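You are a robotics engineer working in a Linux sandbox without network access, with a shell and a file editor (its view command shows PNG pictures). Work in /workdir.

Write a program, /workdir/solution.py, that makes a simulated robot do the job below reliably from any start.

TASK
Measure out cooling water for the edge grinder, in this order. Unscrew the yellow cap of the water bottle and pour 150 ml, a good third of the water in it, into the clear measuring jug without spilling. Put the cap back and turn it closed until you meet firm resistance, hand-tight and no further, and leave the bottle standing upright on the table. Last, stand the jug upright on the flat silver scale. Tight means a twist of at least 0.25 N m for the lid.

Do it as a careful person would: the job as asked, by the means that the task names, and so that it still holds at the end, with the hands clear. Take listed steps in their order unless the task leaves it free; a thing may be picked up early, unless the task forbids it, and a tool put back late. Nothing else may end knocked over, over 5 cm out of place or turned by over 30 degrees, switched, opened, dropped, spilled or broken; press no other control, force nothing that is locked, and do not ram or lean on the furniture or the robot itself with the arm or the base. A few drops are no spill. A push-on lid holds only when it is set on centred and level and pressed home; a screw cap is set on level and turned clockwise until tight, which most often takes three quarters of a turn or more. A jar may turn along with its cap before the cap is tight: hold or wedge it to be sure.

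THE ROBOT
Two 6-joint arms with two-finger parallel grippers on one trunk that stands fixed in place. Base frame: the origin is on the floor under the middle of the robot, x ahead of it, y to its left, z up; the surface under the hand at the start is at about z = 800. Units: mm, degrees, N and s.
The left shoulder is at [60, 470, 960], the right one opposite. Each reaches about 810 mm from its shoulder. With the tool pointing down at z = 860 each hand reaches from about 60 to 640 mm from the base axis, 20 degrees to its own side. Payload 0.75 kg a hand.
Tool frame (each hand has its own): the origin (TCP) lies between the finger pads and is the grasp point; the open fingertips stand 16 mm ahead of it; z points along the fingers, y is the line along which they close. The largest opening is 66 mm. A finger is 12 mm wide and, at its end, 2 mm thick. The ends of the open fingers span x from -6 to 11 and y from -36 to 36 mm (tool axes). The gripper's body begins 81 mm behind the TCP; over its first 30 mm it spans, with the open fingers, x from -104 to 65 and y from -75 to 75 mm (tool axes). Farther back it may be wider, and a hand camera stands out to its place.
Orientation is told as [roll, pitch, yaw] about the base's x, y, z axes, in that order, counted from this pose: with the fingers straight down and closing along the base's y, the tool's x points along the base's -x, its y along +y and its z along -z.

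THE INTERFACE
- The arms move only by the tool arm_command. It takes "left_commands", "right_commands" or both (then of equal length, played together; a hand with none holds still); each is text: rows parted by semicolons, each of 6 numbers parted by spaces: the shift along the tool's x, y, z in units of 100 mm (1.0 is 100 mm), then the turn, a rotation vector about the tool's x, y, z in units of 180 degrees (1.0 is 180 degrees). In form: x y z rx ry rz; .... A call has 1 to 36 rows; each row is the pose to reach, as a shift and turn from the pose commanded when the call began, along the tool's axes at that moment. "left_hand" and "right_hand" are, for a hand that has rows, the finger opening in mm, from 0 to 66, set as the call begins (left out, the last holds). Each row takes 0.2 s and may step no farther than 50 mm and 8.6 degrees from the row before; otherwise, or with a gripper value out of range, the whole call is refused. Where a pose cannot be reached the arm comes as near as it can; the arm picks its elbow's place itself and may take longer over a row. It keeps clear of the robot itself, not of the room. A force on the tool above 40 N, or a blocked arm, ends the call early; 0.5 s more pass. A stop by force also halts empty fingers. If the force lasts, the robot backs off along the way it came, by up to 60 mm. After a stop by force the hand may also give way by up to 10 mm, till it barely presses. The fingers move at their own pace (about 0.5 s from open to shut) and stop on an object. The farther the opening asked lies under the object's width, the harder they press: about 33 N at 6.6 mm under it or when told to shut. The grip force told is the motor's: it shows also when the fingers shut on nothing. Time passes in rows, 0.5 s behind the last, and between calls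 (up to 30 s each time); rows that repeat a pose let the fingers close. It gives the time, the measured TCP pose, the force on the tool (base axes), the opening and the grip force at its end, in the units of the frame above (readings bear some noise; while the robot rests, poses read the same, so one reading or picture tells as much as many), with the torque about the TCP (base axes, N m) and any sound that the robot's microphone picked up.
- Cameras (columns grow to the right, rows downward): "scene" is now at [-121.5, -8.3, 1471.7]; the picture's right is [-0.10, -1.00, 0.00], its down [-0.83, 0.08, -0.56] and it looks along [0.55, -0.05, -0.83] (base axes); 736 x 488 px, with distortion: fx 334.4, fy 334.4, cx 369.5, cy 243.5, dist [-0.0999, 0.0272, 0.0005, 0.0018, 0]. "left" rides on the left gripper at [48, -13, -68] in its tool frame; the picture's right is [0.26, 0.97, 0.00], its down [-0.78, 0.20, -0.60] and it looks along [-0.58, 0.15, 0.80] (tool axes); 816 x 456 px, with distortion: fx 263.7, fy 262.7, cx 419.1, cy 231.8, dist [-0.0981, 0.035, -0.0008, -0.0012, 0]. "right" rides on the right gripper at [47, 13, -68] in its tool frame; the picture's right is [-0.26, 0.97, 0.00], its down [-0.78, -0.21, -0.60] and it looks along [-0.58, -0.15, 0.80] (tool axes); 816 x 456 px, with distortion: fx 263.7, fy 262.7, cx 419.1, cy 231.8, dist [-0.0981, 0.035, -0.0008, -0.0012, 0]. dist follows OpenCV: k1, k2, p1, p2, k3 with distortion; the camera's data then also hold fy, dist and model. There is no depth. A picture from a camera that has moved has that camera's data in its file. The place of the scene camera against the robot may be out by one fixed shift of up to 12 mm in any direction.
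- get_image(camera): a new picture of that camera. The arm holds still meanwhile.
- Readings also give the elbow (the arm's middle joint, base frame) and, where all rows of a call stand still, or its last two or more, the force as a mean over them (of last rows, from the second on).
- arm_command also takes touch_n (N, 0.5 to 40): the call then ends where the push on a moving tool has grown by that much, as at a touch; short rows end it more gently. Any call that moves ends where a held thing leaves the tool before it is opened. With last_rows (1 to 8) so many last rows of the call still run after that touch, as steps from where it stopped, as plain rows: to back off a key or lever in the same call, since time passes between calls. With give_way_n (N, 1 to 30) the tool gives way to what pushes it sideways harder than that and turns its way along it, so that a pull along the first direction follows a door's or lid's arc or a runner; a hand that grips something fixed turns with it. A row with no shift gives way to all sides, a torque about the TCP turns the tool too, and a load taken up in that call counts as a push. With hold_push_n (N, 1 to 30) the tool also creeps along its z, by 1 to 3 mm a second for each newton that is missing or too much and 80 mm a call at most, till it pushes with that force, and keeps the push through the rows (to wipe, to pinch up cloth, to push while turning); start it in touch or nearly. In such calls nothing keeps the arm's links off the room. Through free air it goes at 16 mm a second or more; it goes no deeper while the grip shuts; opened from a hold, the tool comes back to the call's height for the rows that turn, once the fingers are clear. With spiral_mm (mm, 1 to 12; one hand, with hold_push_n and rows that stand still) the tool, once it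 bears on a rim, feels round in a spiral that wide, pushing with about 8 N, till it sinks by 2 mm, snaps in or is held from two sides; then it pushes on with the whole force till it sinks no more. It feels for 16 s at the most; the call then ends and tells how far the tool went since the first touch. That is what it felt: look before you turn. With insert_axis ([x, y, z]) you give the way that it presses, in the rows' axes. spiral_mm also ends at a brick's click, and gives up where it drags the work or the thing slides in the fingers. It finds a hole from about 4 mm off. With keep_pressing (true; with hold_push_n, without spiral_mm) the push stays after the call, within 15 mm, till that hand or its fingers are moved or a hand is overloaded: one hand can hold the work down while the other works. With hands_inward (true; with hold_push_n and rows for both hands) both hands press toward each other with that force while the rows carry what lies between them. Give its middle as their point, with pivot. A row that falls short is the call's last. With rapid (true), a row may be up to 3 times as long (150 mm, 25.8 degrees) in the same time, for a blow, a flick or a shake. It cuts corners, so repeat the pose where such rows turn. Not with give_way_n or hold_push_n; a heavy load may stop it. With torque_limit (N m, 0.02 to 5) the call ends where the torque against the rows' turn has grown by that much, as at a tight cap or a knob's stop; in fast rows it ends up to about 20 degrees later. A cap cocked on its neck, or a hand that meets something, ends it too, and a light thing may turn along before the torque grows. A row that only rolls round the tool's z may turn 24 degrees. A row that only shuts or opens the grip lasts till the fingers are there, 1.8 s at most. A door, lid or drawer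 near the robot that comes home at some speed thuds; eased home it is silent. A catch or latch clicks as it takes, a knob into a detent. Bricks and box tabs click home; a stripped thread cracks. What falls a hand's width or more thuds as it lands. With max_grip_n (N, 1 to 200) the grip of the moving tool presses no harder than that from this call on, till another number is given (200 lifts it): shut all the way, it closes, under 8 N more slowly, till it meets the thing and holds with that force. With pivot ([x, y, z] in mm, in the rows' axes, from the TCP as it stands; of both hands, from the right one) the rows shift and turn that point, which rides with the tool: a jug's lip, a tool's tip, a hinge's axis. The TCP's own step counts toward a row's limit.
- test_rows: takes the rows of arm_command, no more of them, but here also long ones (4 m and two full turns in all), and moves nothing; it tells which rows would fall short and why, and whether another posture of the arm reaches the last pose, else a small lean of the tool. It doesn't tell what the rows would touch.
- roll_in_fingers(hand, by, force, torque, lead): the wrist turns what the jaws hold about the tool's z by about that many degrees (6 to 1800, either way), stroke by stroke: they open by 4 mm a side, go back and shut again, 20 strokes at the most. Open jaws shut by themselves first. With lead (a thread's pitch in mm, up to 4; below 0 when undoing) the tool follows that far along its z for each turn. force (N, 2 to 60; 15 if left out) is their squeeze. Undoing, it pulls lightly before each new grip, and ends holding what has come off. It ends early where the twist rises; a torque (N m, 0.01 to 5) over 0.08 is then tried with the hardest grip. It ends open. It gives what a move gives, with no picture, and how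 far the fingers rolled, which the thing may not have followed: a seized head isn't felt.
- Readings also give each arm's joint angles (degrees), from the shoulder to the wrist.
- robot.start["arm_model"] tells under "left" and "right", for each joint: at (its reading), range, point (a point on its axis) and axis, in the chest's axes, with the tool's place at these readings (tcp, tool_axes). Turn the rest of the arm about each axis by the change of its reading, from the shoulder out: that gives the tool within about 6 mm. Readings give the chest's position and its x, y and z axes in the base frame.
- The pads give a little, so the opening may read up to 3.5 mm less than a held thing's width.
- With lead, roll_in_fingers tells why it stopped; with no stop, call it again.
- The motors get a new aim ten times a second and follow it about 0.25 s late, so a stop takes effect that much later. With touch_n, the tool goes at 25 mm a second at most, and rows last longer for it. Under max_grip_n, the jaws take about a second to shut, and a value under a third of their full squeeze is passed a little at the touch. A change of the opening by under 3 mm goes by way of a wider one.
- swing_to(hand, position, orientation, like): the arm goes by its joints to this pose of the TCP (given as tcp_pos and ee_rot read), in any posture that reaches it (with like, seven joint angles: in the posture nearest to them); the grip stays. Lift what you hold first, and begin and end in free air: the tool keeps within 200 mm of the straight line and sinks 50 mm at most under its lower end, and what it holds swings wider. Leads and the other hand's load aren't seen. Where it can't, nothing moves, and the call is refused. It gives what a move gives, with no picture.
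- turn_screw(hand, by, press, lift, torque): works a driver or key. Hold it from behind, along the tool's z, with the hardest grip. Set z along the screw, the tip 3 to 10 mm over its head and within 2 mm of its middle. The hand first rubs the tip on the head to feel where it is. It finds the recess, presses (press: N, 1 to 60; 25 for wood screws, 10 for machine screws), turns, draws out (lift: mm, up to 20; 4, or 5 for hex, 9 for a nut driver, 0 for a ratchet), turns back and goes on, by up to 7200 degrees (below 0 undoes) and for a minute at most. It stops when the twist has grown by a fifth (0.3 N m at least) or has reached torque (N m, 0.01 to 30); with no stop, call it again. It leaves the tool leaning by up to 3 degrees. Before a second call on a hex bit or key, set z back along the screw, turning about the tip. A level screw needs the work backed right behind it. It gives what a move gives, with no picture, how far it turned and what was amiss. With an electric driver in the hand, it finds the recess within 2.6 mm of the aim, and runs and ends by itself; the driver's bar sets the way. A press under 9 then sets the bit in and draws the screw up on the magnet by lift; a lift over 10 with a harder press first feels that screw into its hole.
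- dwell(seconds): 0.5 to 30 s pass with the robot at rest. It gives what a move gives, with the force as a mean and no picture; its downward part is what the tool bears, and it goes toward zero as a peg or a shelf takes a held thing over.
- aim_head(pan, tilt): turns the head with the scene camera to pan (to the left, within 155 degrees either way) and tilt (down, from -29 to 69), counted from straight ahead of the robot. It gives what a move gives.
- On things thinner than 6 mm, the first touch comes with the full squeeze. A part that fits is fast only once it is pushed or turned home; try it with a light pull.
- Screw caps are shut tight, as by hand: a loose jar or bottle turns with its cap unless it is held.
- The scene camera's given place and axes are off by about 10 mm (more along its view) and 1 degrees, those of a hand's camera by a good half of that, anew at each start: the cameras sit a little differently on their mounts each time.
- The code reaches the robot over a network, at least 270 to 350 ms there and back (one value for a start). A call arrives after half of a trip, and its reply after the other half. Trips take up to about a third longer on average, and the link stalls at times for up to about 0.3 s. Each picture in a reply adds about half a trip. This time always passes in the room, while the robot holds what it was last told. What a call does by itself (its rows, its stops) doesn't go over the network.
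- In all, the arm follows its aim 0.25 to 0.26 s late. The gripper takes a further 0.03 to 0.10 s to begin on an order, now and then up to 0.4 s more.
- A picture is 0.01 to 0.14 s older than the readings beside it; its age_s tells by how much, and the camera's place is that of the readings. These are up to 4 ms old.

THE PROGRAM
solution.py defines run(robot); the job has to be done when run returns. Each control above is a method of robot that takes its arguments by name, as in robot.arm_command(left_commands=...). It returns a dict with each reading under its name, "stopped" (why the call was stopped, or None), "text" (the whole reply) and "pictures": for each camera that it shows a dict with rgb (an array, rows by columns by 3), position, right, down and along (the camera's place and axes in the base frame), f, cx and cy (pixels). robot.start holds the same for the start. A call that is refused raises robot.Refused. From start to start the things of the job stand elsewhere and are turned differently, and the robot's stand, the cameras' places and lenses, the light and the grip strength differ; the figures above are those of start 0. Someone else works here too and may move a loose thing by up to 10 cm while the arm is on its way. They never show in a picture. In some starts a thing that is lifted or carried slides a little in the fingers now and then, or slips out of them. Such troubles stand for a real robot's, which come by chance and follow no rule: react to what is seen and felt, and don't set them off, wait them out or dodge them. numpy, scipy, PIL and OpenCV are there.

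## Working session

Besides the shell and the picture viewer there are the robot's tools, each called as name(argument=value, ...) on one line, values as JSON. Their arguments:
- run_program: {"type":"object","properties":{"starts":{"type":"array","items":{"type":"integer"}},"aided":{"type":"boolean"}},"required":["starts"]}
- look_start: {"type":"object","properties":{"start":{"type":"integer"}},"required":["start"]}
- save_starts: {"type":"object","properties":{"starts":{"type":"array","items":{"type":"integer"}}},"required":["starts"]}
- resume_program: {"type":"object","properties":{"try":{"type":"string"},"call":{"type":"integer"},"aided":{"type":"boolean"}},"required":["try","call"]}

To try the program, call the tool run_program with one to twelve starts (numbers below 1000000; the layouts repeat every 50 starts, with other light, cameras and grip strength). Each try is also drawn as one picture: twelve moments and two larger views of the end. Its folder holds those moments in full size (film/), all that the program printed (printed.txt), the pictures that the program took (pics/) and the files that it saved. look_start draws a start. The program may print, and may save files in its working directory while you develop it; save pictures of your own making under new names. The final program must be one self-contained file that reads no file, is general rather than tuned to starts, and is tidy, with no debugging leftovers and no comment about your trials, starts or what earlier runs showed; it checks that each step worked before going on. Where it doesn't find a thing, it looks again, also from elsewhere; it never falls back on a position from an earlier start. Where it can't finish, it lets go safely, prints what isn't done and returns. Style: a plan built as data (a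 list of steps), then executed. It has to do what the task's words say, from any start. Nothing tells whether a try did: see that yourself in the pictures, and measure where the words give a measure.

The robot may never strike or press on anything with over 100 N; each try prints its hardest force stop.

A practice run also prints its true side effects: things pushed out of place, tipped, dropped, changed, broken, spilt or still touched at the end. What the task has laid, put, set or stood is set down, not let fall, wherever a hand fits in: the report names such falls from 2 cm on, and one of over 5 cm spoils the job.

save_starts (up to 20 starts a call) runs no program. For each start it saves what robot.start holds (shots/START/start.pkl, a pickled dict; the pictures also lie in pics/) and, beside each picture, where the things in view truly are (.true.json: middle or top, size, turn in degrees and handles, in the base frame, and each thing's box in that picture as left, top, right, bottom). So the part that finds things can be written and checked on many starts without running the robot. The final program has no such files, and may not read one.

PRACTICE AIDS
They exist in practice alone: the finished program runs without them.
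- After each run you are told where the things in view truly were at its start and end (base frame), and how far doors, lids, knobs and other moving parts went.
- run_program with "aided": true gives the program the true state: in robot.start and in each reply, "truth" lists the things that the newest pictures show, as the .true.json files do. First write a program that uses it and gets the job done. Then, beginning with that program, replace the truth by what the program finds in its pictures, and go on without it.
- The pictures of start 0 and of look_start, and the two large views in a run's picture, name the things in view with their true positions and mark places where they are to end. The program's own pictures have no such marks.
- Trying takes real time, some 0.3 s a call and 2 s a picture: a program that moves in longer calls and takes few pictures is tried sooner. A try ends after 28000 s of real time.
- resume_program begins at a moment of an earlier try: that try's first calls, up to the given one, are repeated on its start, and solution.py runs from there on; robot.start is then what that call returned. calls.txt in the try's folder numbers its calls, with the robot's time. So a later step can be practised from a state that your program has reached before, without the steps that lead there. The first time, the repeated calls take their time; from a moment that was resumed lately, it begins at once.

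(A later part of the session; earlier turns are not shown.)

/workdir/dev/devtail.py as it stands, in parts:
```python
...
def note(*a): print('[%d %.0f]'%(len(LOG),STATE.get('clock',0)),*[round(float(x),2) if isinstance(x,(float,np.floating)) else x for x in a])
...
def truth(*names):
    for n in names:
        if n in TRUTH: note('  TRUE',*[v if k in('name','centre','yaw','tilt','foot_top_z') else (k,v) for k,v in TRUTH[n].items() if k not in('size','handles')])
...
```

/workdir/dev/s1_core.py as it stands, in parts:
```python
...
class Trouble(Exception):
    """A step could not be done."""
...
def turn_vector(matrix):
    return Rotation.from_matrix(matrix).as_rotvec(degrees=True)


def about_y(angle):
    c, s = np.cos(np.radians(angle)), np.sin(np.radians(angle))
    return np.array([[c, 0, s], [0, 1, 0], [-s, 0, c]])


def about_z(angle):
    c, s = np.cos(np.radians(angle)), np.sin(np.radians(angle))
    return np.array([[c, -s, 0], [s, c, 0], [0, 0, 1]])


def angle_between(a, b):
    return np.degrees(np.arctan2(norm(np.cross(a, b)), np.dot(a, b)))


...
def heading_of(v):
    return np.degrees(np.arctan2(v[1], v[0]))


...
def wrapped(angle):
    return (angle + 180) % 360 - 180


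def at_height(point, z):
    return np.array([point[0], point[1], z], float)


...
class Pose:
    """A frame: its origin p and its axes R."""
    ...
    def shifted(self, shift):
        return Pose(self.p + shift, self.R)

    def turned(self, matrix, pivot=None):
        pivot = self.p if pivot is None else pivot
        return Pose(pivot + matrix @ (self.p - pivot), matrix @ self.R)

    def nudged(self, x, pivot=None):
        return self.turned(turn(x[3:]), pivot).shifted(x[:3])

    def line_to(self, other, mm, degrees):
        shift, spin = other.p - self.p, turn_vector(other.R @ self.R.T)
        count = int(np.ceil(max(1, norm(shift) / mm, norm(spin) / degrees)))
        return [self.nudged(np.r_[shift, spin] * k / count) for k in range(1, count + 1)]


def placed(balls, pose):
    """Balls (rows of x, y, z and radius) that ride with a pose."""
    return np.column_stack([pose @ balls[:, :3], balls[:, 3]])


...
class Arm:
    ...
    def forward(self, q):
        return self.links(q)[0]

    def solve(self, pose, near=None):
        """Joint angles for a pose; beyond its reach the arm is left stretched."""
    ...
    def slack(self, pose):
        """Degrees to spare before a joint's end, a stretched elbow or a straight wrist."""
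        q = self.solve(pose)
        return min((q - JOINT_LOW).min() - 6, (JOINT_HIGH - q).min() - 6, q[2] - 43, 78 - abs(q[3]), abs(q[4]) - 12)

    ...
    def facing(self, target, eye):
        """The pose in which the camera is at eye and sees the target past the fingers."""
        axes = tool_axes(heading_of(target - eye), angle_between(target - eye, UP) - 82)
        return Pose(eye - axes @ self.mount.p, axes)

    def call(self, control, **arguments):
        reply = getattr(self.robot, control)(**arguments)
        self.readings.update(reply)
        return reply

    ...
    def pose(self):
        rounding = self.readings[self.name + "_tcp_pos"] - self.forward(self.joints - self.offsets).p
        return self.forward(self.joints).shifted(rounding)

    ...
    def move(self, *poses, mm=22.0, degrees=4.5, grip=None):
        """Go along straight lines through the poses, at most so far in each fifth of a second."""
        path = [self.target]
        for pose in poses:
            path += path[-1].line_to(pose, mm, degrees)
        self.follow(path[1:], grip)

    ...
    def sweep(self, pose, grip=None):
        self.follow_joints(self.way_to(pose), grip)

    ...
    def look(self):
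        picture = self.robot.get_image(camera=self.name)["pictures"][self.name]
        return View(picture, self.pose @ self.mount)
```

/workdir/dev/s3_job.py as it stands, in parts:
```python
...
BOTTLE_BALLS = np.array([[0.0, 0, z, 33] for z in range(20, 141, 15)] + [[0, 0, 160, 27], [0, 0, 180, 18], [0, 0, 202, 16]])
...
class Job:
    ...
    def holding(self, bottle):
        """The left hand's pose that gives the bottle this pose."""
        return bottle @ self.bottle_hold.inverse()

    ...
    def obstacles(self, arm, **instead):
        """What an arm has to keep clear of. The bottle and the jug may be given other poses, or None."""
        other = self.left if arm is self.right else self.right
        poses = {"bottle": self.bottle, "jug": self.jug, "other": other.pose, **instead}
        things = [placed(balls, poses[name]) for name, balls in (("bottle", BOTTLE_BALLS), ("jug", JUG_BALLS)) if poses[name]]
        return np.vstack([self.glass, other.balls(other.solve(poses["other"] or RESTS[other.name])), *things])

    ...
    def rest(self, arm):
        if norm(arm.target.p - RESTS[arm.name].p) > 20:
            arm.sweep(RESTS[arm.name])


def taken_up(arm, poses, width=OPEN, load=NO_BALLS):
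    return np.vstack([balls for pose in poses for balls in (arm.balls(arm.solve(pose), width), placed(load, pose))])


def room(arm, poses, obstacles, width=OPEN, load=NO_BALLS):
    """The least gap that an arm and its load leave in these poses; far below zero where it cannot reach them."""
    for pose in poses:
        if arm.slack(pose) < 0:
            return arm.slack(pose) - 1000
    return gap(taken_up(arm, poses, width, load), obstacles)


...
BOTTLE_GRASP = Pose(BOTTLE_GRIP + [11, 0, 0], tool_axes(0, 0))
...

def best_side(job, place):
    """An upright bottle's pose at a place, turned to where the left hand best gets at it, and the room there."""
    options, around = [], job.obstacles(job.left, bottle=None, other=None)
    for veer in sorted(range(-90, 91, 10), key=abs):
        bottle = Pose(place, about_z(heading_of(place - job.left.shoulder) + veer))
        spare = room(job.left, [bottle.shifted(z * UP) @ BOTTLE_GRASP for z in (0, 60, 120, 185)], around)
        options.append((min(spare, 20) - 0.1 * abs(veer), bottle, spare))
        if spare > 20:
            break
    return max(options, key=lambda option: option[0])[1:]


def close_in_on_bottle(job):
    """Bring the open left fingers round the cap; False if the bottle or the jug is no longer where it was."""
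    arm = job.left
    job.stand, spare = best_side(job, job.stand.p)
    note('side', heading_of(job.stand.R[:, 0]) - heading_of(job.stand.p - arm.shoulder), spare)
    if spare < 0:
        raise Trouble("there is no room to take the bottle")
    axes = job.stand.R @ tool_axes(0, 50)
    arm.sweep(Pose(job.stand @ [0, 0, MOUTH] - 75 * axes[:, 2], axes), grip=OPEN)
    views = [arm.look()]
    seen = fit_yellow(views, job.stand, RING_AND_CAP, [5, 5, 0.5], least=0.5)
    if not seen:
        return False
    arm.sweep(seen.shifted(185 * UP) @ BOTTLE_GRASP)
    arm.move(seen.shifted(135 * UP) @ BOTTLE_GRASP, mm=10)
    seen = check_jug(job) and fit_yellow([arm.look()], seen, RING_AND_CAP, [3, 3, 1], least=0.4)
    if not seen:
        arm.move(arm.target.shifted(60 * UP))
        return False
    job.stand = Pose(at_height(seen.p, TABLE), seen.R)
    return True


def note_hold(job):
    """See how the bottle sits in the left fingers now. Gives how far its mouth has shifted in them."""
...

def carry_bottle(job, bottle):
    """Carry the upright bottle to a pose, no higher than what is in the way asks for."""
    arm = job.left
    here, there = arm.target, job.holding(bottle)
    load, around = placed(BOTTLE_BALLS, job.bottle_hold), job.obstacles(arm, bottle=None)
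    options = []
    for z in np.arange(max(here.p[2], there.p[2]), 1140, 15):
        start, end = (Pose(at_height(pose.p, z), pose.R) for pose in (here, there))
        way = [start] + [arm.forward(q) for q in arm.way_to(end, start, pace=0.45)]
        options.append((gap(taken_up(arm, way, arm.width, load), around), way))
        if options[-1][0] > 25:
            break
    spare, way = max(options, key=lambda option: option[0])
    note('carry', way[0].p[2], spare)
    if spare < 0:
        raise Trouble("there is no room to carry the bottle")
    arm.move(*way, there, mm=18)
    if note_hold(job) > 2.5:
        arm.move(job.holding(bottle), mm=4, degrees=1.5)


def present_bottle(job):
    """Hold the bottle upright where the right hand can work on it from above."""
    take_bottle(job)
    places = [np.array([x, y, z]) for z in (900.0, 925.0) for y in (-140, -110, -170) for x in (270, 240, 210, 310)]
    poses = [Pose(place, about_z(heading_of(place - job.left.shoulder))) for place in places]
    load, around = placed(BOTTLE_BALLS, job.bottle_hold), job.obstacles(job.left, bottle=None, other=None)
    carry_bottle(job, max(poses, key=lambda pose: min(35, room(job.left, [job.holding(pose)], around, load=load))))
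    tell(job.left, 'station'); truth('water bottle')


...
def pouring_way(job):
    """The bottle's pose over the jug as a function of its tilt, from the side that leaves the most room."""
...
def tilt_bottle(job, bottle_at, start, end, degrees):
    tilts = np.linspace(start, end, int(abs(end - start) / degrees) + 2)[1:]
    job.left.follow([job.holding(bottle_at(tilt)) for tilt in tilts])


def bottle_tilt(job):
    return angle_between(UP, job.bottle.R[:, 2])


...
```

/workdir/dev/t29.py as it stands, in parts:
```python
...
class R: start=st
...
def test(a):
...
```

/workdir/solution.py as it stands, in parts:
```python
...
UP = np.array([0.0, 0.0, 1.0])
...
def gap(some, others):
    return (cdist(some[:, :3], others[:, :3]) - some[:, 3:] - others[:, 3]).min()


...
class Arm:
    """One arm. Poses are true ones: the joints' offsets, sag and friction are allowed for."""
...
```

```bash
cd /workdir && cat dev/devtail.py dev/build.sh dev/resume.py dev/x8.py dev/off.py dev/t29.py dev/lay.py
```

```text
# ---- dev
import pickle, time
np.set_printoptions(precision=1,suppress=True,linewidth=200)
TRUTH={}; LOG=[]; STATE={}
def note(*a): print('[%d %.0f]'%(len(LOG),STATE.get('clock',0)),*[round(float(x),2) if isinstance(x,(float,np.floating)) else x for x in a])
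class Spy:
    def __init__(s,r):
        s._r=r; s.start=r.start; s.Refused=r.Refused; STATE.update({k:v for k,v in r.start.items() if k.startswith(('left_','right_','clock'))})
        for t in r.start.get('truth',[]): TRUTH[t['name']]=t
    def __getattr__(s,n):
        def f(**kw):
            r=getattr(s._r,n)(**kw); STATE.update({k:v for k,v in r.items() if k.startswith(('left_','right_','clock'))})
            tr=[t for t in r.get('truth',[]) if 'squa' not in t['name']]
            for t in tr: TRUTH[t['name']]=t
            LOG.append(dict(name=n,kw=kw,text=r['text'],stopped=r['stopped'],state=dict(STATE),truth=tr))
            ex=[l for l in r['text'].split('\n') if not l.startswith(('left_','right_','chest','head','clock','taken','stops so far')) and 'joints allow' not in l]
            if ex: note('   >',n,ex)
            return r
        return f
def tell(a,tag=''):
    g=a.forward(a.goal); note(tag,a.name,a.pose.p,'err',a.pose.p-g.p,turn_vector(a.pose.R@g.R.T),'q',a.joints.round(),'F',a.force,a.readings[a.name+'_moment'],'w',a.width,a.readings[a.name+'_finger_force'])
def truth(*names):
    for n in names:
        if n in TRUTH: note('  TRUE',*[v if k in('name','centre','yaw','tilt','foot_top_z') else (k,v) for k,v in TRUTH[n].items() if k not in('size','handles')])
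KEEP={}
def keep(k,v): KEEP.setdefault(k,[]).append((len(LOG),v))
def _enc(x):
    if isinstance(x,Pose): return ('P',x.p,x.R)
    return x
def _dec(x): return Pose(x[1],x[2]) if isinstance(x,tuple) and x and isinstance(x[0],str) and x[0]=='P' else x
def _dump(job): return [{k:_enc(v) for k,v in o.__dict__.items() if k not in('robot','readings','left','right','arms') and not callable(v) and not isinstance(v,Arm)} for o in[job]+job.arms]
if 'PLAN' in globals():
    def _wrap(n,f):
        def g(job):
            if 'RESUME' in globals() and RESUME:
                import base64
                for o,d in zip([job]+job.arms,pickle.loads(base64.b64decode(RESUME.pop()))): o.__dict__.update({k:_dec(v) for k,v in d.items()})
            keep('job',(f.__name__,pickle.dumps(_dump(job)))); note('==',n); return f(job)
        return g
    if 'FROM' in globals(): PLAN=PLAN[[f.__name__ for n,f in PLAN].index(FROM):]
    if globals().get('UPTO'): PLAN=PLAN[:[f.__name__ for n,f in PLAN].index(UPTO)+1]
    PLAN=[(n,_wrap(n,globals()[f.__name__])) for n,f in PLAN]
    _look=Arm.look
    def _l(a):
        v=_look(a); keep('views',(a.name,dict(v.picture,rgb=cv2.imencode('.png',v.rgb)[1],tool=(a.pose.p,a.pose.R),width=a.width,clock=STATE['clock']),v.pose.p,v.pose.R,dict(TRUTH))); return v
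    Arm.look=_l
    _slook=Job.look
    def _s(j,pictures=1):
        v=_slook(j,pictures); keep('views',('scene',dict(v.picture,rgb=cv2.imencode('.png',v.rgb.round().astype(np.uint8))[1]),v.pose.p,v.pose.R,dict(TRUTH))); return v
    Job.look=_s
_run=globals().get('main') or run
def run(robot):
    t=time.process_time()
    try: _run(Spy(robot))
    finally: pickle.dump((LOG,KEEP),open('log.pkl','wb')); print('cpu',round(time.process_time()-t))
#!/bin/bash
cd /workdir; cat dev/s1_core.py dev/s2_see.py $(ls dev/s2b_*.py dev/s3_job.py 2>/dev/null) $1 dev/devtail.py > solution.py; python3 -m py_compile solution.py
# usage: resume.py RUN step [upto] [extra.py] -> builds solution.py, prints the call number to resume at
import pickle,sys,base64,os
run,step=sys.argv[1:3]; upto=sys.argv[3] if len(sys.argv)>3 and sys.argv[3]!='-' else None
L,K=pickle.load(open(f'runs/{run}/log.pkl','rb')); base=len([l for l in open(f'runs/{run}/calls.txt') if l[0].isdigit()])-len(L)
n,d=[(n,d) for n,(s,d) in K['job'] if s==step][0]
open('dev/_r.py','w').write(f"\nFROM={step!r}; UPTO={upto!r}; RESUME=[{base64.b64encode(d)!r}]\n"+(open(sys.argv[4]).read() if len(sys.argv)>4 else ''))
os.system('dev/build.sh dev/_r.py'); print('resume',run,'call',n+base)

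def pour_water(job):
    arm = job.left; R=job.right
    job.jug = look_for_jug(job, R, job.jug.p); truth('measuring jug')
    target=job.scale@[-45,0,20]
    for rise,dist,b in product((40,50,30),(330,380,280),(-85,-100,-70,-115)):
        pose=R.facing(target,target+dist*(about_z(b)@about_y(-rise)[:,0]))
        if R.slack(pose)>0 and pose.p[2]>960: break
    note('watch',rise,dist,b,pose.p); R.sweep(pose); R.look()
    bottle_at = pouring_way(job)
    carry_bottle(job, bottle_at(0))
    tilt_bottle(job, bottle_at, 0, 70, 2); tilt=70
    arm.look(); R.look()
    for to in (77, 79, 81, 83, 85, 87):
        tilt_bottle(job, bottle_at, tilt, to, 0.4); tilt = to
        for dt in (0,1.5,4):
            if dt: arm.call('dwell', seconds=dt)
            R.look(); note('tilt', angle_between(UP, job.bottle.R[:, 2]),arm.pose.p-arm.forward(arm.goal).p)
        arm.look(); job.look(); truth('water bottle')
    tilt_bottle(job, bottle_at, tilt, 45, 2); R.look(); job.look()
_sj=stand_jug
def stand_jug(job):
    _sj(job); t=TRUTH['measuring jug']; job.jug=Pose(at_height(np.array(t['centre'])-15.5*toward(t['yaw']),818),about_z(t['yaw']))
PLAN=[PLAN[0],PLAN[6]]+PLAN[1:4]
import pickle,glob,sys,time
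for f in ['dev/s1_core.py','dev/s2_see.py']+sorted(glob.glob('dev/s2b_*.py'))+glob.glob('dev/s3_job.py'): exec(compile(open(f).read(),f,'exec'))
np.set_printoptions(precision=1,suppress=True,linewidth=200)
def note(*a): pass
def views(run):
    L,K=pickle.load(open(run+'/log.pkl','rb')); return [(t,View(dict(p,call=n,rgb=p['rgb'] if p['rgb'].ndim==3 else cv2.imdecode(p['rgb'],1)),Pose(o,R)),T) for n,(t,p,o,R,T) in K['views']]
def runs(pre): return sorted(glob.glob(f'runs/{pre}_start*'),key=lambda s:int(s.split('start')[1]))
def grid_png(ims,cols,f='dev/m.png'):
    ims=[np.clip(i if i.ndim==3 else np.dstack([i]*3),0,255).astype(np.uint8) for i in ims]; ims+=[0*ims[0]]*(-len(ims)%cols)
    cv2.imwrite(f,np.vstack([np.hstack(ims[i:i+cols]) for i in range(0,len(ims),cols)])[...,::-1])
exec(open('dev/off.py').read()); exec(open('dev/lay.py').read().split('if __name__')[0])
from multiprocessing import Pool
st=pickle.load(open('shots/0/start.pkl','rb'))
class R: start=st
def put(arm,pose,w):
    q=arm.solve(pose); arm.goal=q; arm.readings.update({arm.name+'_joint angles':np.insert(q,2,0),arm.name+'_tcp_pos':pose.p,arm.name+'_gripper_width':w})
def test(a):
    s,seed=a; l=dict(LAY[s]); rg=np.random.default_rng(seed*100+s); sc=l['scale']-[18,0]
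    gl=np.array([[sc[0]+235+x,sc[1]+506+y,TABLE+z,16] for x in range(-45,46,15) for y in range(-45,46,15) for z in(60,115,165)],float)
    while seed:
        m=dict(l); k='jug' if seed%2 else 'bottle'; m[k]=l[k]+toward(rg.uniform(0,360))[:2]*rg.uniform(40,100); m['yaw']=l['yaw'] if seed<3 else rg.uniform(-180,180)
        J=placed(JUG_BALLS,Pose([*m['jug'],800],about_z(m['yaw']))); B=placed(BOTTLE_BALLS,Pose([*m['bottle'],800]))
        if gap(J,B)>25 and gap(J,gl)>20 and gap(B,gl)>20 and norm((abs(m['jug']-sc)-[110,85]).clip(0))>65 and norm((abs(m['bottle']-sc)-[110,85]).clip(0))>45 and m[k][0]>sc[0]-130: l=m; break
    job=Job(R); job.scale=Pose([*sc,818]); job.jug=Pose([*l['jug'],800],about_z(l['yaw'])); job.stand=Pose([*l['bottle'],800]); job.glass=gl
    F=np.array([[x,y,800.] for x in np.arange(sc[0]-160,800,36) for y in np.arange(-400,sc[1]+570,36)]); job.felt=F[(cdist(F[:,:2],gl[:,:2]).min(1)>50)&(norm(F-job.stand.p)>60)]
    for a in job.arms: put(a,RESTS[a.name],55)
    t=time.time(); b,sp=best_side(job,job.stand.p); o=[s,seed,'side %.0f/%.0f'%(wrapped(heading_of(b.R[:,0])-heading_of(b.p-job.left.shoulder)),sp)]
    job.bottle_hold=BOTTLE_GRASP.inverse(); N=[]
    globals()['note']=lambda *a: N.append(a); globals()['tell']=globals()['truth']=lambda *a:0; globals()['note_hold']=lambda j:0
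    def fj(ps,grip=None): put(job.left,job.left.forward(ps[-1]),55)
    job.left.follow_joints=fj; put(job.left,b.shifted(15*UP)@BOTTLE_GRASP,55)
    try:
        present_bottle(job); o.append(job.bottle.p.round()); w=pouring_way(job); o.append(N[-1][1:2]+(round(N[-1][2]),)); carry_bottle(job,w(0)); present_bottle(job)
        p=place_for_bottle(job); carry_bottle(job,p.shifted(25*UP)); o.append('moved %.0f/%.0f'%(norm(p.p-job.stand.p),best_side(job,p.p)[1])); job.stand=p
    except Trouble as e: o.append(str(e))
    o.append('carry '+' '.join('%.0f/%.0f'%n[1:] for n in N if n[0]=='carry'))
    job.bottle_hold=None; o+=[l.dbg[:5]+(int(norm(l.dbg[5]-job.scale@PAN)),) for l in plan_legs(job)] or ['NOLEG']
    return ' '.join(map(str,o))+' %.0fs'%(time.time()-t)
if __name__=='__main__':
    for r in Pool(2).imap(test,[(s,int(k)) for k in sys.argv[1:] for s in LAY]): print(r)
import json,glob,numpy as np
LAY={}
for s in range(50):
    T={}
    for f in glob.glob(f'shots/{s}/pics/*.true.json'):
        j=json.load(open(f))
        for t in (j if isinstance(j,list) else j['things']): T[t['name']]=t
    if T:
        J=T['measuring jug']; y=np.radians(J['yaw']); sc=[t for n,t in T.items() if 'scale' in n and 'button' not in n][0]
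        LAY[s]=dict(bottle=np.array(T['water bottle']['centre'][:2]),jug=(np.array(J['centre'][:2])-15.5*np.array([np.cos(y),np.sin(y)])).round(),yaw=J['yaw'],scale=np.array(sc.get('centre',sc.get('top'))[:2]),syaw=sc.get('yaw'))
if __name__=='__main__':
    for s,l in LAY.items(): print(s,*l.values())
```

View /workdir/start0/pics/000_scene.png

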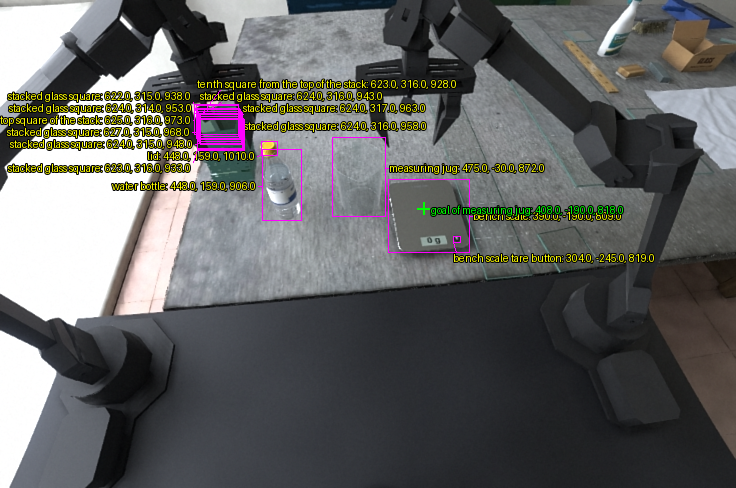

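```bash
cd /workdir && python3 dev/lay.py; ls runs; cat runs/011_start0/printed.txt | cut -c1-220 | head -70
```

```text
0 [448. 159.] [460. -30.] 0.0 [ 408. -190.] -90.0
1 [362. 245.] [597. 109.] -26.0 [458. -90.] -90.0
2 [331. 135.] [520. 196.] 144.0 [408. -90.] -90.0
3 [347. 116.] [506.  67.] -61.0 [ 408. -190.] -90.0
4 [435.  17.] [565. 101.] 84.0 [ 408. -140.] -90.0
5 [386. 106.] [508. -16.] -1.0 [ 408. -190.] -90.0
6 [393.  96.] [498. -63.] -5.0 [ 408. -240.] -90.0
7 [427. 190.] [429.  41.] -179.0 [ 458. -140.] -90.0
8 [426. 183.] [577.  75.] -19.0 [ 408. -140.] -90.0
9 [505. 205.] [460.  20.] 0.0 [ 408. -140.] -90.0
10 [343. 173.] [581. 101.] -16.0 [408. -90.] -90.0
11 [322.  18.] [548.  23.] -21.0 [ 408. -190.] -90.0
12 [400. 242.] [445.  90.] 176.0 [408. -90.] -90.0
13 [436. 160.] [573.  24.] -179.0 [ 458. -140.] -90.0
14 [494. 195.] [460.  20.] 0.0 [ 408. -140.] -90.0
15 [499. 280.] [555. 104.] 41.0 [408. -90.] -90.0
16 [479. 151.] [444.  25.] 4.0 [ 408. -140.] -90.0
17 [358.  74.] [520.  53.] -4.0 [ 408. -140.] -90.0
18 [332. 252.] [345. 114.] -172.0 [ 408. -140.] -90.0
19 [398. 252.] [526. 134.] 82.0 [408. -90.] -90.0
002_start0
003_start9
004_start1
005_start11
005_start17
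005_start3
006_start12
006_start19
006_start4
007_start0
008_start0
009_start0
010_start1
010_start11
010_start13
010_start18
010_start2
010_start3
010_start5
010_start6
010_start7
010_start9
011_start0
012_start16
[0 0] == find the things
[23 56] calib [ 2.6 12.5 -5.   0.4  0.2 -0.8] [ 0.3 -0.5  0.9  0.8 -2.4 -0.7 -0.1  0.1  0.5  0.1  0.  -0. ] [-0.3  1.4 -1.4 -0.8  2.3  4.6  0.7 -0.  -0.4  0.1 -0.4  0. ] rms 1.93
[23 56]   scale 0.8 0.74
[24 56]   yellow (197.6, 213.8) [ 449.9  157.5 1005.7] moved [-0.4 -0.2 -0. ] share 0.95 1
[24 56] found [449.9 157.5 800. ] [460.9 -30.3 800. ] -0.84 24.82 [ 387.8 -192.9  818. ]
[24 56] == take the bottle
[27 65]   yellow (197.6, 213.8) [ 447.9  158.5 1007. ] moved [-2.   1.   1.3] share 0.68 1
[29 70]   yellow (197.6, 213.8) [ 449.1  157.8 1005.7] moved [ 1.2 -0.6  0. ] share 0.54 2
[33 81] grip left [459.4 149.2 900.4] err [ 0.2 -0.5  0.4] [-0.  -0.1 -0.1] q [ 39.  32. 128.  -0. -70.  -0.] F [ 3.2 -2.5  0.6] [-0.08, -0.14, 0.01] w 54.7 32.8
[34 81]   TRUE water bottle [448.0, 159.0, 906.0] 11.0 0 [800.0, 1013.0]
[35 84] == unscrew the cap
[37 95] station left [ 273.9 -152.9  996. ] err [-0.2 -0.  -4.4] [ 0.1 -0.   0.1] q [ 71.  34.  92.   0. -37.  -0.] F [-0.5 -0.3 -7.1] [-0.16, -0.04, 0.03] w 54.7 32.6
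[38 95]   TRUE water bottle [269.0, -141.0, 1002.0] -22.0 0 [895.0, 1108.0]
[38 95]   TRUE lid [269.0, -141.0, 1105.0] -22.0 0 [1098.0, 1112.0]
[41 102]   yellow (197.6, 213.8) [ 268.1 -139.9 1099. ] moved [-1.4  0.3 -3.6] share 0.78 1
[41 102] neck [ 268.1 -139.9 1096.3] base [ 271.3 -140.   893.4] axis [-0.9  0.  57.3]
[43 109]   yellow (197.6, 213.8) [ 267.9 -139.4 1100.1] moved [ 0.   0.2 -0.1] share 0.57 2
[43 109] neck [ 268.  -139.4 1097.4] base [ 271.3 -140.2  894.4] axis [-0.9  0.2 57.3]
[48 119] at cap right [ 268.2 -139.2 1108.5] err [ 0.5 -0.1  0.7] [ 0.2 -0.2 -0. ] q [ 58.   7.  72.  -1. 100. 165.] F [3.3 4.4 3.6] [-0.04, 0.13, 0.04] w 52.1 0.1
[49 121] cap right [ 267.9 -139.3 1108.5] err [ 0.2 -0.2  0.7] [ 0.1 -0.1 -0. ] q [ 58.   7.  72.  -1. 101. 165.] F [3.5 5.2 3.3] [-0.09, 0.22, 0.02] w 30.0 33.6
[50 121]   TRUE water bottle [269.0, -141.0, 1005.0] -22.0 0 [899.0, 1112.0]
[50 121]   TRUE lid [269.0, -141.0, 1109.0] -22.0 0 [1102.0, 1115.0]
[53 135] unscrewed right [ 266.6 -139.  1112.2] err [-1.1  0.2  1.8] [ 0.3 -0.2  0.1] q [  59.    7.   72.   -1.  101. -155.] F [1.5 2.4 1. ] [-0.15, 0.24, 0.0] w 30.0 33.0
[53 135]  left [ 273.  -153.  1000.3] err [-1.2 -0.1 -0.1] [-0.  -0.5 -0.1] q [ 71.  34.  92.  -0. -37.  -0.] F [ 0.8 -2.1 -5.2] [0.06, -0.13, -0.05] w 54.7 32.6
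[56 140]   yellow (197.6, 202.4) [ 268.1 -138.2 1104.4] moved [0.8 1.2 7.8] share 0.68 1
[56 140]   yellow (203.0, 213.8) [ 268.6 -137.6 1155.8] moved [1.7 1.4 4.3] share 0.73 1
[56 140]   TRUE water bottle [269.0, -141.0, 1006.0] -22.0 1 [899.0, 1113.0]
[56 140]   TRUE lid [268.0, -140.0, 1157.0] -62.0 2 [1150.0, 1165.0]
[58 153] == pour 150 ml into the jug
[58 153] pour way (1, 0, 12) 14.32
[66 176]   jug (-25, 30) [458.7 -31.4 945.5] -43.7 score 13.16
[73 323] weigh [6.77, 5.67, 5.03, 4.69, 4.5, 4.13, 4.06] 4.02
[75 334] 60 left [356.  -97.7 971.4] err [ 0.4  0.4 -3.4] [ 0.3 -0.3  0.2] q [ 62.  34.  98.  -2. -42.  62.] F [ 1.4 -4.2 -7.1] [0.13, -0.08, 0.03] w 54.7 32.9
[75 334] tilt 59.62 515.48
[77 334]   TRUE water bottle [355.0, -83.0, 974.0] -33.0 60 [882.0, 1066.0]
[79 347] 66 left [352.7 -99.5 973.2] err [0.7 0.4 2.7] [-0.3 -0.5  0.2] q [ 62.  34.  98.  -2. -43.  68.] F [-1.   2.  -3.1] [0.11, -0.05, -0.05] w 54.7 33.3
[79 347] tilt 65.65 501.18
[81 347]   TRUE water bottle [352.0, -85.0, 975.0] -38.0 66 [891.0, 1059.0]
[83 360] 72 left [ 349.6 -101.   973.4] err [0.4 0.2 0.1] [ 0.  -0.4  0.2] q [ 63.  34.  98.  -1. -42.  73.] F [ 2.1 -2.1 -4.6] [0.32, 0.0, -0.04] w 54.7 32.7
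[83 360] tilt 71.59 472.44
[85 360]   TRUE water bottle [349.0, -86.0, 975.0] -43.0 72 [899.0, 1050.0]
[92 507] weigh [4.71, 4.62, 4.53, 4.35, 4.31, 4.15, 4.07] 4.12
[92 507] tilt 71.59
[94 518] 77 left [ 348.3 -101.9  980.7] err [0.5 0.1 2.2] [-0.2 -0.6  0.1] q [ 63.  34.  98.  -1. -42.  78.] F [ 0.  -0.4 -3.6] [0.27, 0.07, 0.07] w 54.7 32.8
[94 518] tilt 76.53 424.68
[96 518]   TRUE water bottle [348.0, -86.0, 981.0] -48.0 77 [914.0, 1049.0]
[98 528] 80 left [ 347.1 -101.9  982. ] err [-0.2  0.3  0.2] [ 0.1 -0.4  0.1] q [ 63.  33.  98.  -1. -41.  81.] F [ 1.3 -1.5 -6.7] [-0.26, -0.21, 0.01] w 54.7 32.8
[98 528] tilt 79.6 372.71
[100 528]   TRUE water bottle [347.0, -87.0, 982.0] -52.0 80 [920.0, 1045.0]
[107 676] weigh [5.88, 3.9, 3.96, 3.9, 3.8, 3.75, 3.68] 3.74
[107 676] tilt 79.55
[111 692] == screw the cap back on
[112 697] station left [ 272.9 -152.1  998.7] err [-1.2  0.7 -5.4] [ 0.3  0.2 -0.2] q [ 71.  34.  92.  -1. -35.   1.] F [-2.9  6.9 -6.6] [-0.34, -0.09, -0.05] w 54.7 32.4
[113 697]   TRUE water bottle [269.0, -140.0, 1004.0] -22.0 1 [897.0, 1111.0]
[113 697]   TRUE lid [281.0, -399.0, 1177.0] 96.0 25 [1163.0, 1191.0]
[116 704]   yellow (197.6, 202.4) [ 268.2 -140.2 1105.8] moved [-1.6 -0.3  9.5] share 0.63 1
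[116 704]   yellow (203.0, 213.8) [ 269.4 -140.8 1151.4] moved [-0.7 -1.2  2.8] share 0.6 1
[116 704] neck [ 268.2 -140.2 1108.8] base [ 270.9 -139.2  905.8] axis [-0.8 -0.3 57.3]
[118 711]   yellow (197.6, 202.4) [ 270.  -139.  1099.4] moved [ 1.4  1.4 -7.7] share 0.48 2
[118 711]   yellow (203.0, 213.8) [ 269.4 -139.2 1150.6] moved [ 1.   0.6 -2.3] share 0.68 1
[118 711] neck [ 270.  -139.  1102.4] base [ 270.  -140.9  899.4] axis [-0.   0.5 57.3]
[122 720] above right [ 268.7 -139.6 1127.1] err [0.5 0.1 0.2] [ 0. -0.  0.] q [  58.    9.   66.   -0.  106. -155.] F [4.2 7.4 4.7] [-0.38, 0.19, 0.0] w 29.8 32.9
[123 720]   TRUE water bottle [270.0, -141.0, 1008.0] -22.0 1 [901.0, 1115.0]
[123 720]   TRUE lid [269.0, -141.0, 1124.0] -69.0 3 [1117.0, 1131.0]
[124 724] on right [ 267.4 -140.9 1122.5] err [-0.8 -1.6 10. ] [ 1.6 -1.  -0. ] q [  58.    6.   70.   -0.  102. -155.] F [-4.2 -7.8 -2.8] [0.37, -0.21, 0.0] w 29.8 33.1
[124 724]  left [ 273.9 -152.3 1001. ] err [-0.2  0.5 -3.1] [ 0.5 -0.2 -0.2] q [ 71.  33.  92.  -1. -35.   1.] F [-0.4 -0.3 -5. ] [-0.1, -0.06, -0.02] w 54.7 32.7
[125 724]   TRUE water bottle [269.0, -141.0, 1006.0] -22.0 0 [900.0, 1113.0]
[125 724]   TRUE lid [268.0, -143.0, 1119.0] -69.0 4 [1111.0, 1127.0]
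[127 733] twist 41.01 0.04 0.02
[128 735] twist 46.51 0.01 0.02
```

```bash
cd /workdir && python3 - <<'E'
import re
s=open('dev/s3_job.py').read()
old=s[s.index("def carry_bottle"):s.index("def present_bottle")]
new='''def arc(pivot, start, end):
    """Poses that lead from start to end round an upright axis."""
    swing = wrapped(heading_of(end.p - pivot) - heading_of(start.p - pivot))
    unswung = end.turned(about_z(-swing), pivot)
    change = np.r_[unswung.p - start.p, turn_vector(unswung.R @ start.R.T)]
    shares = np.linspace(0, 1, len(start.line_to(end, 16, 4)) + 1)
    return [start.nudged(share * change).turned(about_z(share * swing), pivot) for share in shares]


def carry_bottle(job, bottle):
    """Carry the upright bottle to a pose, no higher than what is in the way asks for."""
    arm = job.left
    here, there = arm.target, job.holding(bottle)
    load, around = placed(BOTTLE_BALLS, job.bottle_hold), job.obstacles(arm, bottle=None)
    options = []
    for z in np.arange(max(here.p[2], there.p[2]), 1140, 15):
        way = arc(arm.shoulder, *(Pose(at_height(pose.p, z), pose.R) for pose in (here, there)))
        options.append((gap(taken_up(arm, way, arm.width, load), around), way))
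        if options[-1][0] > 25:
            break
    spare, way = max(options, key=lambda option: option[0])
    note('carry', way[0].p[2], spare)
    if spare < 0:
        raise Trouble("there is no room to carry the bottle")
    arm.move(*way, there, mm=20)
    if note_hold(job) > 2.5:
        arm.move(job.holding(bottle), mm=4, degrees=1.5)


'''
open('dev/s3_job.py','w').write(s.replace(old,new))
E
time python3 dev/t29.py 0 3 4 > dev/o.txt; grep -n "^18\|no room\|cannot" dev/o.txt; grep "^[0-9]* 0 " dev/o.txt
```

```text
19:18 0 side 0/33 [ 270. -140.  900.] ((1, -30, 12), 16) the left arm cannot reach that far carry 1090/30 1039/29 1039/29 1090/30 ('right', 60, -1, -24, 0, 0) 1s
39:18 3 side 0/75 [ 270. -140.  900.] ((1, 15, 12), 16) the left arm cannot reach that far carry 1090/33 1009/72 1009/72 1075/33 ('left', 42, 1, 24, 0, 20) 1s
59:18 4 side -70/128 the left arm cannot reach that far carry 1090/30 ('right', 60, 1, 12, 0, 0) 0s
0 0 side 0/82 [ 270. -140.  900.] ((1, 0, 12), 15) moved 0/82 carry 1090/32 1009/65 1009/65 1090/32 ('right', 75, -1, -12, 0, 0) 1s
1 0 side 0/171 [ 270. -140.  900.] ((1, 0, 12), 16) moved 0/171 carry 1000/125 1009/72 1009/72 1000/125 ('left', 42, 1, 0, 0, 0) 1s
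2 0 side 0/85 [ 270. -140.  900.] ((1, 0, 12), 16) moved 93/153 carry 1000/104 1009/72 1009/72 1000/168 ('left', 50, 1, 0, 0, 0) 1s
3 0 side 0/63 [ 270. -140.  900.] ((1, 0, 12), 16) moved 96/125 carry 1000/68 1009/73 1009/73 1000/68 ('left', 75, 1, 12, 0, 189) ('right', 75, 1, 0, 0, 0) 1s
4 0 side 0/36 [ 270. -140.  900.] ((1, 0, 12), 16) moved 130/119 carry 1000/61 1009/72 1009/72 1000/132 ('left', 42, -1, -36, 0, 20) 1s
5 0 side 0/87 [ 270. -140.  900.] ((1, 0, 12), 16) moved 0/87 carry 1000/47 1009/67 1009/67 1000/47 ('right', 60, 1, 0, 0, 0) 1s
6 0 side 0/101 [ 270. -140.  900.] ((1, 0, 12), 16) moved 0/101 carry 1000/50 1009/67 1009/67 1000/50 ('right', 75, -1, -12, 0, 0) 0s
7 0 side 0/42 [ 270. -140.  900.] ((1, 30, 12), 16) moved 90/88 carry 1090/30 1009/73 1009/73 1090/30 ('right', 60, -1, -24, 0, 0) 1s
8 0 side 0/92 [ 270. -140.  900.] ((1, 0, 12), 16) moved 0/92 carry 1000/61 1009/72 1009/72 1000/61 ('left', 42, 1, 0, 0, 20) 1s
9 0 side 0/60 [ 270. -140.  900.] ((1, 0, 12), 15) moved 0/60 carry 1090/30 1009/66 1009/66 1090/30 ('right', 60, -1, -24, 0, 0) 1s
10 0 side 0/135 [ 270. -140.  900.] ((1, 0, 12), 16) moved 0/135 carry 1000/131 1009/72 1009/72 1000/131 ('left', 50, 1, 0, 0, 0) 1s
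11 0 side 0/109 [ 270. -140.  900.] ((1, 0, 12), 16) moved 0/109 carry 1000/123 1009/72 1009/72 1000/123 ('right', 42, -1, -36, 25, 0) 1s
12 0 side 0/54 [ 270. -140.  900.] ((1, 30, 12), 17) moved 91/82 carry 1090/30 1009/73 1009/73 1090/30 ('left', 50, 1, 12, 0, 0) 1s
13 0 side 0/92 [ 270. -140.  900.] ((1, 15, 12), 14) moved 0/92 carry 1000/39 1009/72 1009/72 1000/39 ('left', 50, -1, -12, 0, 176) ('right', 75, -1, -48, 0, 0) 1s
14 0 side 0/67 [ 270. -140.  900.] ((1, 0, 12), 15) moved 0/67 carry 1090/30 1009/66 1009/66 1090/30 ('right', 60, -1, -24, 0, 0) 1s
15 0 side 0/54 [ 270. -140.  900.] ((1, 0, 25), 20) moved 0/54 carry 1090/36 1022/60 1022/60 1090/36 ('left', 50, 1, 48, 0, 0) 1s
16 0 side 0/21 [ 270. -140.  900.] ((1, 0, 12), 14) moved 92/84 carry 1090/30 1009/65 1009/65 1090/30 ('right', 60, -1, -12, 0, 0) 1s
17 0 side 0/46 [ 270. -140.  900.] ((1, 0, 12), 16) moved 87/126 carry 1000/58 1009/68 1009/68 1000/107 ('right', 42, -1, -24, 25, 0) 1s
18 0 side 0/33 [ 270. -140.  900.] ((1, -30, 12), 16) the left arm cannot reach that far carry 1090/30 1039/29 1039/29 1090/30 ('right', 60, -1, -24, 0, 0) 1s
19 0 side 0/84 [ 270. -140.  900.] ((1, 0, 12), 16) moved 0/84 carry 1000/32 1009/72 1009/72 1000/32 ('left', 50, 1, -12, 0, 0) 1s
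real	0m20.322s
user	0m39.500s
sys	0m0.159s
```

```bash
cd /workdir && cat > dev/t31.py <<'E'
exec(open('dev/t29.py').read().split("if __name__=='__main__':\n    for r")[0])
_f=Arm.follow
def f(self,poses,grip=None):
    try: return _f(self,poses,grip)
    except Trouble:
        q=self.goal
        for p in poses[::3]:
            q=self.solve(p,q); print(p.p,q,round(self.slack(p)))
        raise
Arm.follow=f
print(test((18,0))); print(test((18,4)))
E
python3 dev/t31.py
```

```text
[ 273.6 -150.4 1018. ] [ 71.   31.4  92.4  -0.  -33.8  -0. ] 22
[ 273.6 -150.4 1072. ] [ 71.   26.3  89.5  -0.  -25.8  -0. ] 14
[ 287.9 -116.  1090. ] [ 66.6  20.3  95.5 -15.4 -26.7  13.8] 15
[ 304.9  -64.2 1090. ] [ 59.5  14.3 104.8 -33.  -33.6  28.5] 22
[ 316.6  -12.5 1090. ] [ 51.8   9.3 112.2 -46.5 -41.6  38.3] 30
[ 323.2   38.5 1090. ] [ 43.7   5.  118.1 -57.5 -50.5  45. ] 21
[ 324.7   88.5 1090. ] [ 35.2   1.4 122.7 -66.8 -59.9  49.5] 11
[ 321.4  137.1 1090. ] [ 26.5  -1.4 126.3 -75.1 -69.7  52.5] 3
[ 313.3  183.9 1090. ] [ 17.8  -3.7 129.  -82.6 -79.7  54.1] -5
[ 300.7  228.4 1090. ] [  9.3  -5.5 131.  -89.7 -89.6  54.5] -12
[ 283.8  270.4 1090. ] [  1.   -6.9 132.6 -96.7 -99.3  53.8] -5
[ 263.   309.4 1090. ] [  -6.9   -8.1  133.9 -103.9 -108.5   51.9] 2
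[ 263.   309.4 1035. ] [  -6.9    0.3  138.2 -107.6 -105.    39.2] 6
[263.  309.4 980. ] [  -6.9   11.   140.2 -110.4 -100.8   26.8] 8
[263.  309.4 925. ] [  -6.9   23.3  139.9 -112.1  -96.5   15.6] 5
18 0 side 0/33 [ 270. -140.  900.] ((1, -30, 12), 16) the left arm cannot reach that far carry 1090/30 1039/29 1039/29 1090/30 ('right', 60, -1, -24, 0, 0) 1s
[288.4 331.3 934.4] [ -12.7   21.6  138.8   69.4   97.1 -161.7] 7
[288.4 331.3 992.8] [ -12.7    9.2  138.7   71.3  101.4 -149.7] 7
[ 288.4  331.3 1051.1] [ -12.7   -1.4  135.9   74.4  105.3 -136.6] 4
[ 295.8  319.4 1090. ] [ -10.1   -6.6  132.3   79.1  104.8 -127.1] -1
[ 315.5  281.6 1090. ] [  -2.2   -5.5  131.    85.6   96.2 -125.8] -8
[ 331.   240.6 1090. ] [   6.1   -4.2  129.6   91.9   87.3 -125.4] -10
[ 342.   196.8 1090. ] [  14.6   -2.6  127.7   98.5   78.1 -126. ] -3
[ 348.3  150.5 1090. ] [  23.3   -0.5  125.2  105.5   68.9 -127.5] 3
[ 349.5  102.4 1090. ] [  32.     2.   121.9  113.1   59.8 -130.3] 11
[ 345.5   52.7 1090. ] [  40.5    5.2  117.8  121.7   51.  -134.5] 20
[ 336.     2.1 1090. ] [  48.7    9.   112.5  131.7   42.7 -140.5] 30
[ 320.9  -49.  1090. ] [  56.6   13.5  106.   143.8   35.  -149.1] 23
[ 300.1 -100.  1090. ] [  64.1   18.7   98.   159.3   28.3 -161.6] 16
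[ 273.6 -150.4 1090. ] [ 71.   24.9  88.1 180.   23.  180. ] 11
[ 273.6 -150.4 1036. ] [ 71.   29.6  91.6 180.   31.2 180. ] 19
18 4 side -70/128 the left arm cannot reach that far carry 1090/30 ('right', 60, 1, 12, 0, 0) 0s
```

```bash
cd /workdir && python3 - <<'E'
s=open('dev/s3_job.py').read()
old=s[s.index("def best_side"):s.index("def close_in_on_bottle")]
new='''def best_side(job, place):
    """An upright bottle's pose at a place, turned to where the left hand best gets at it, and the room there."""
    arm = job.left
    options, around = [], job.obstacles(arm, bottle=None, other=None)
    for veer in sorted(range(-80, 81, 10), key=abs):
        bottle = Pose(place, about_z(heading_of(place - arm.shoulder) + veer))
        poses = [bottle.shifted(z * UP) @ BOTTLE_GRASP for z in (0, 60, 120, 185)]
        wrist_flipped = any(arm.solve(pose)[4] > 0 for pose in poses)
        spare = -2000 if wrist_flipped else room(arm, poses, around)
        options.append((min(spare, 20) - 0.1 * abs(veer), bottle, spare))
        if spare > 20:
            break
    return max(options, key=lambda option: option[0])[1:]


'''
open('dev/s3_job.py','w').write(s.replace(old,new))
E
time python3 dev/t29.py 0 1 2 3 4 5 6 > dev/o.txt; grep -n "^18\|no room\|cannot\|NOLEG\|/-" dev/o.txt
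```

```text
19:18 0 side 0/33 [ 270. -140.  900.] ((1, -30, 12), 16) moved 103/95 carry 1090/30 1039/29 1039/29 1090/30 ('right', 60, -1, -24, 0, 0) 1s
22:1 1 side 0/230 [ 270. -140.  900.] ((1, 0, 12), 16) moved 0/230 carry 1000/181 1009/72 1009/72 1000/181 NOLEG 2s
25:4 1 side 0/65 [ 270. -140.  900.] ((1, 0, 12), 16) moved 98/161 carry 1000/80 1009/72 1009/72 1000/173 NOLEG 2s
29:8 1 side 0/132 [ 270. -140.  900.] ((1, 0, 12), 16) moved 0/132 carry 1000/123 1009/72 1009/72 1000/123 NOLEG 2s
31:10 1 side 0/206 [ 270. -140.  900.] ((1, 0, 12), 16) moved 0/206 carry 1000/193 1009/72 1009/72 1000/193 NOLEG 2s
39:18 1 side 0/107 [ 270. -140.  900.] ((1, 30, 12), 13) moved 0/107 carry 1090/35 1009/72 1009/72 1090/35 ('right', 50, 1, 0, 0, 0) 1s
59:18 2 side 0/26 [ 270. -140.  900.] ((1, -30, 12), 16) moved 104/100 carry 1090/30 1039/29 1039/29 1090/30 ('right', 60, -1, -24, 0, 0) 1s
72:11 3 side 0/161 [ 270. -140.  900.] ((1, -15, 12), 14) moved 0/161 carry 1000/174 1009/67 1009/67 1000/174 NOLEG 2s
79:18 3 side 0/75 [ 270. -140.  900.] ((1, 15, 12), 16) moved 103/114 carry 1090/33 1009/72 1009/72 1090/30 ('left', 42, 1, 24, 0, 20) 1s
99:18 4 side -20/-1002 [ 270. -140.  900.] ((1, 0, 12), 16) moved 98/146 carry 1090/30 1009/56 1009/56 1090/30 ('right', 60, 1, 12, 0, 0) 1s
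102:1 5 side 0/230 [ 270. -140.  900.] ((1, 0, 12), 16) moved 0/230 carry 1000/201 1009/72 1009/72 1000/201 NOLEG 2s
112:11 5 side 0/181 [ 270. -140.  900.] ((1, 0, 12), 16) moved 0/181 carry 1000/192 1009/72 1009/72 1000/192 NOLEG 2s
119:18 5 side 0/77 [ 270. -140.  900.] ((1, 0, 12), 16) moved 0/77 carry 1090/30 1009/48 1009/48 1090/30 ('right', 75, 1, 12, 0, 0) 1s
139:18 6 side 0/51 [ 270. -140.  900.] ((1, 0, 12), 16) moved 0/51 carry 1090/30 1009/56 1009/56 1090/30 ('right', 60, 1, 24, 0, 0) 1s
real	0m52.136s
user	1m42.977s
sys	0m0.104s
```

```bash
cd /workdir && cat > dev/x8.py <<'E'

def pour_water(job):
    arm = job.left; R=job.right
    target=job.scale@[-45,0,20]
    for rise,dist,b in product((40,50,30),(330,380,280),(-85,-100,-70,-115)):
        pose=R.facing(target,target+dist*(about_z(b)@about_y(-rise)[:,0]))
        if R.slack(pose)>0 and pose.p[2]>960: break
    note('watch',rise,dist,b,pose.p); R.sweep(pose); R.look()
    bottle_at = pouring_way(job)
    carry_bottle(job, bottle_at(0))
    tilt_bottle(job, bottle_at, 0, 70, 2); tilt=70
    note_hold(job); R.look()
    for to in (77, 79, 81, 83, 85, 87):
        tilt_bottle(job, bottle_at, tilt, to, 0.4); tilt = to
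        arm.load=np.interp(to,[77,87],[4.3,2.3])
        for dt in (0,1.5,4):
            if dt: arm.call('dwell', seconds=dt)
            R.look(); note('tilt', bottle_tilt(job), angle_between(UP, -arm.pose.R[:, 0]),arm.pose.p-arm.forward(arm.goal).p)
        note_hold(job); job.look(); truth('water bottle')
    tilt_bottle(job, bottle_at, tilt, 0, 2.5); R.look(); job.look(); job.rest(R)
PLAN=[PLAN[0],PLAN[6]]+PLAN[1:6]
E
dev/build.sh dev/x8.py
```

```text
(no output)
```

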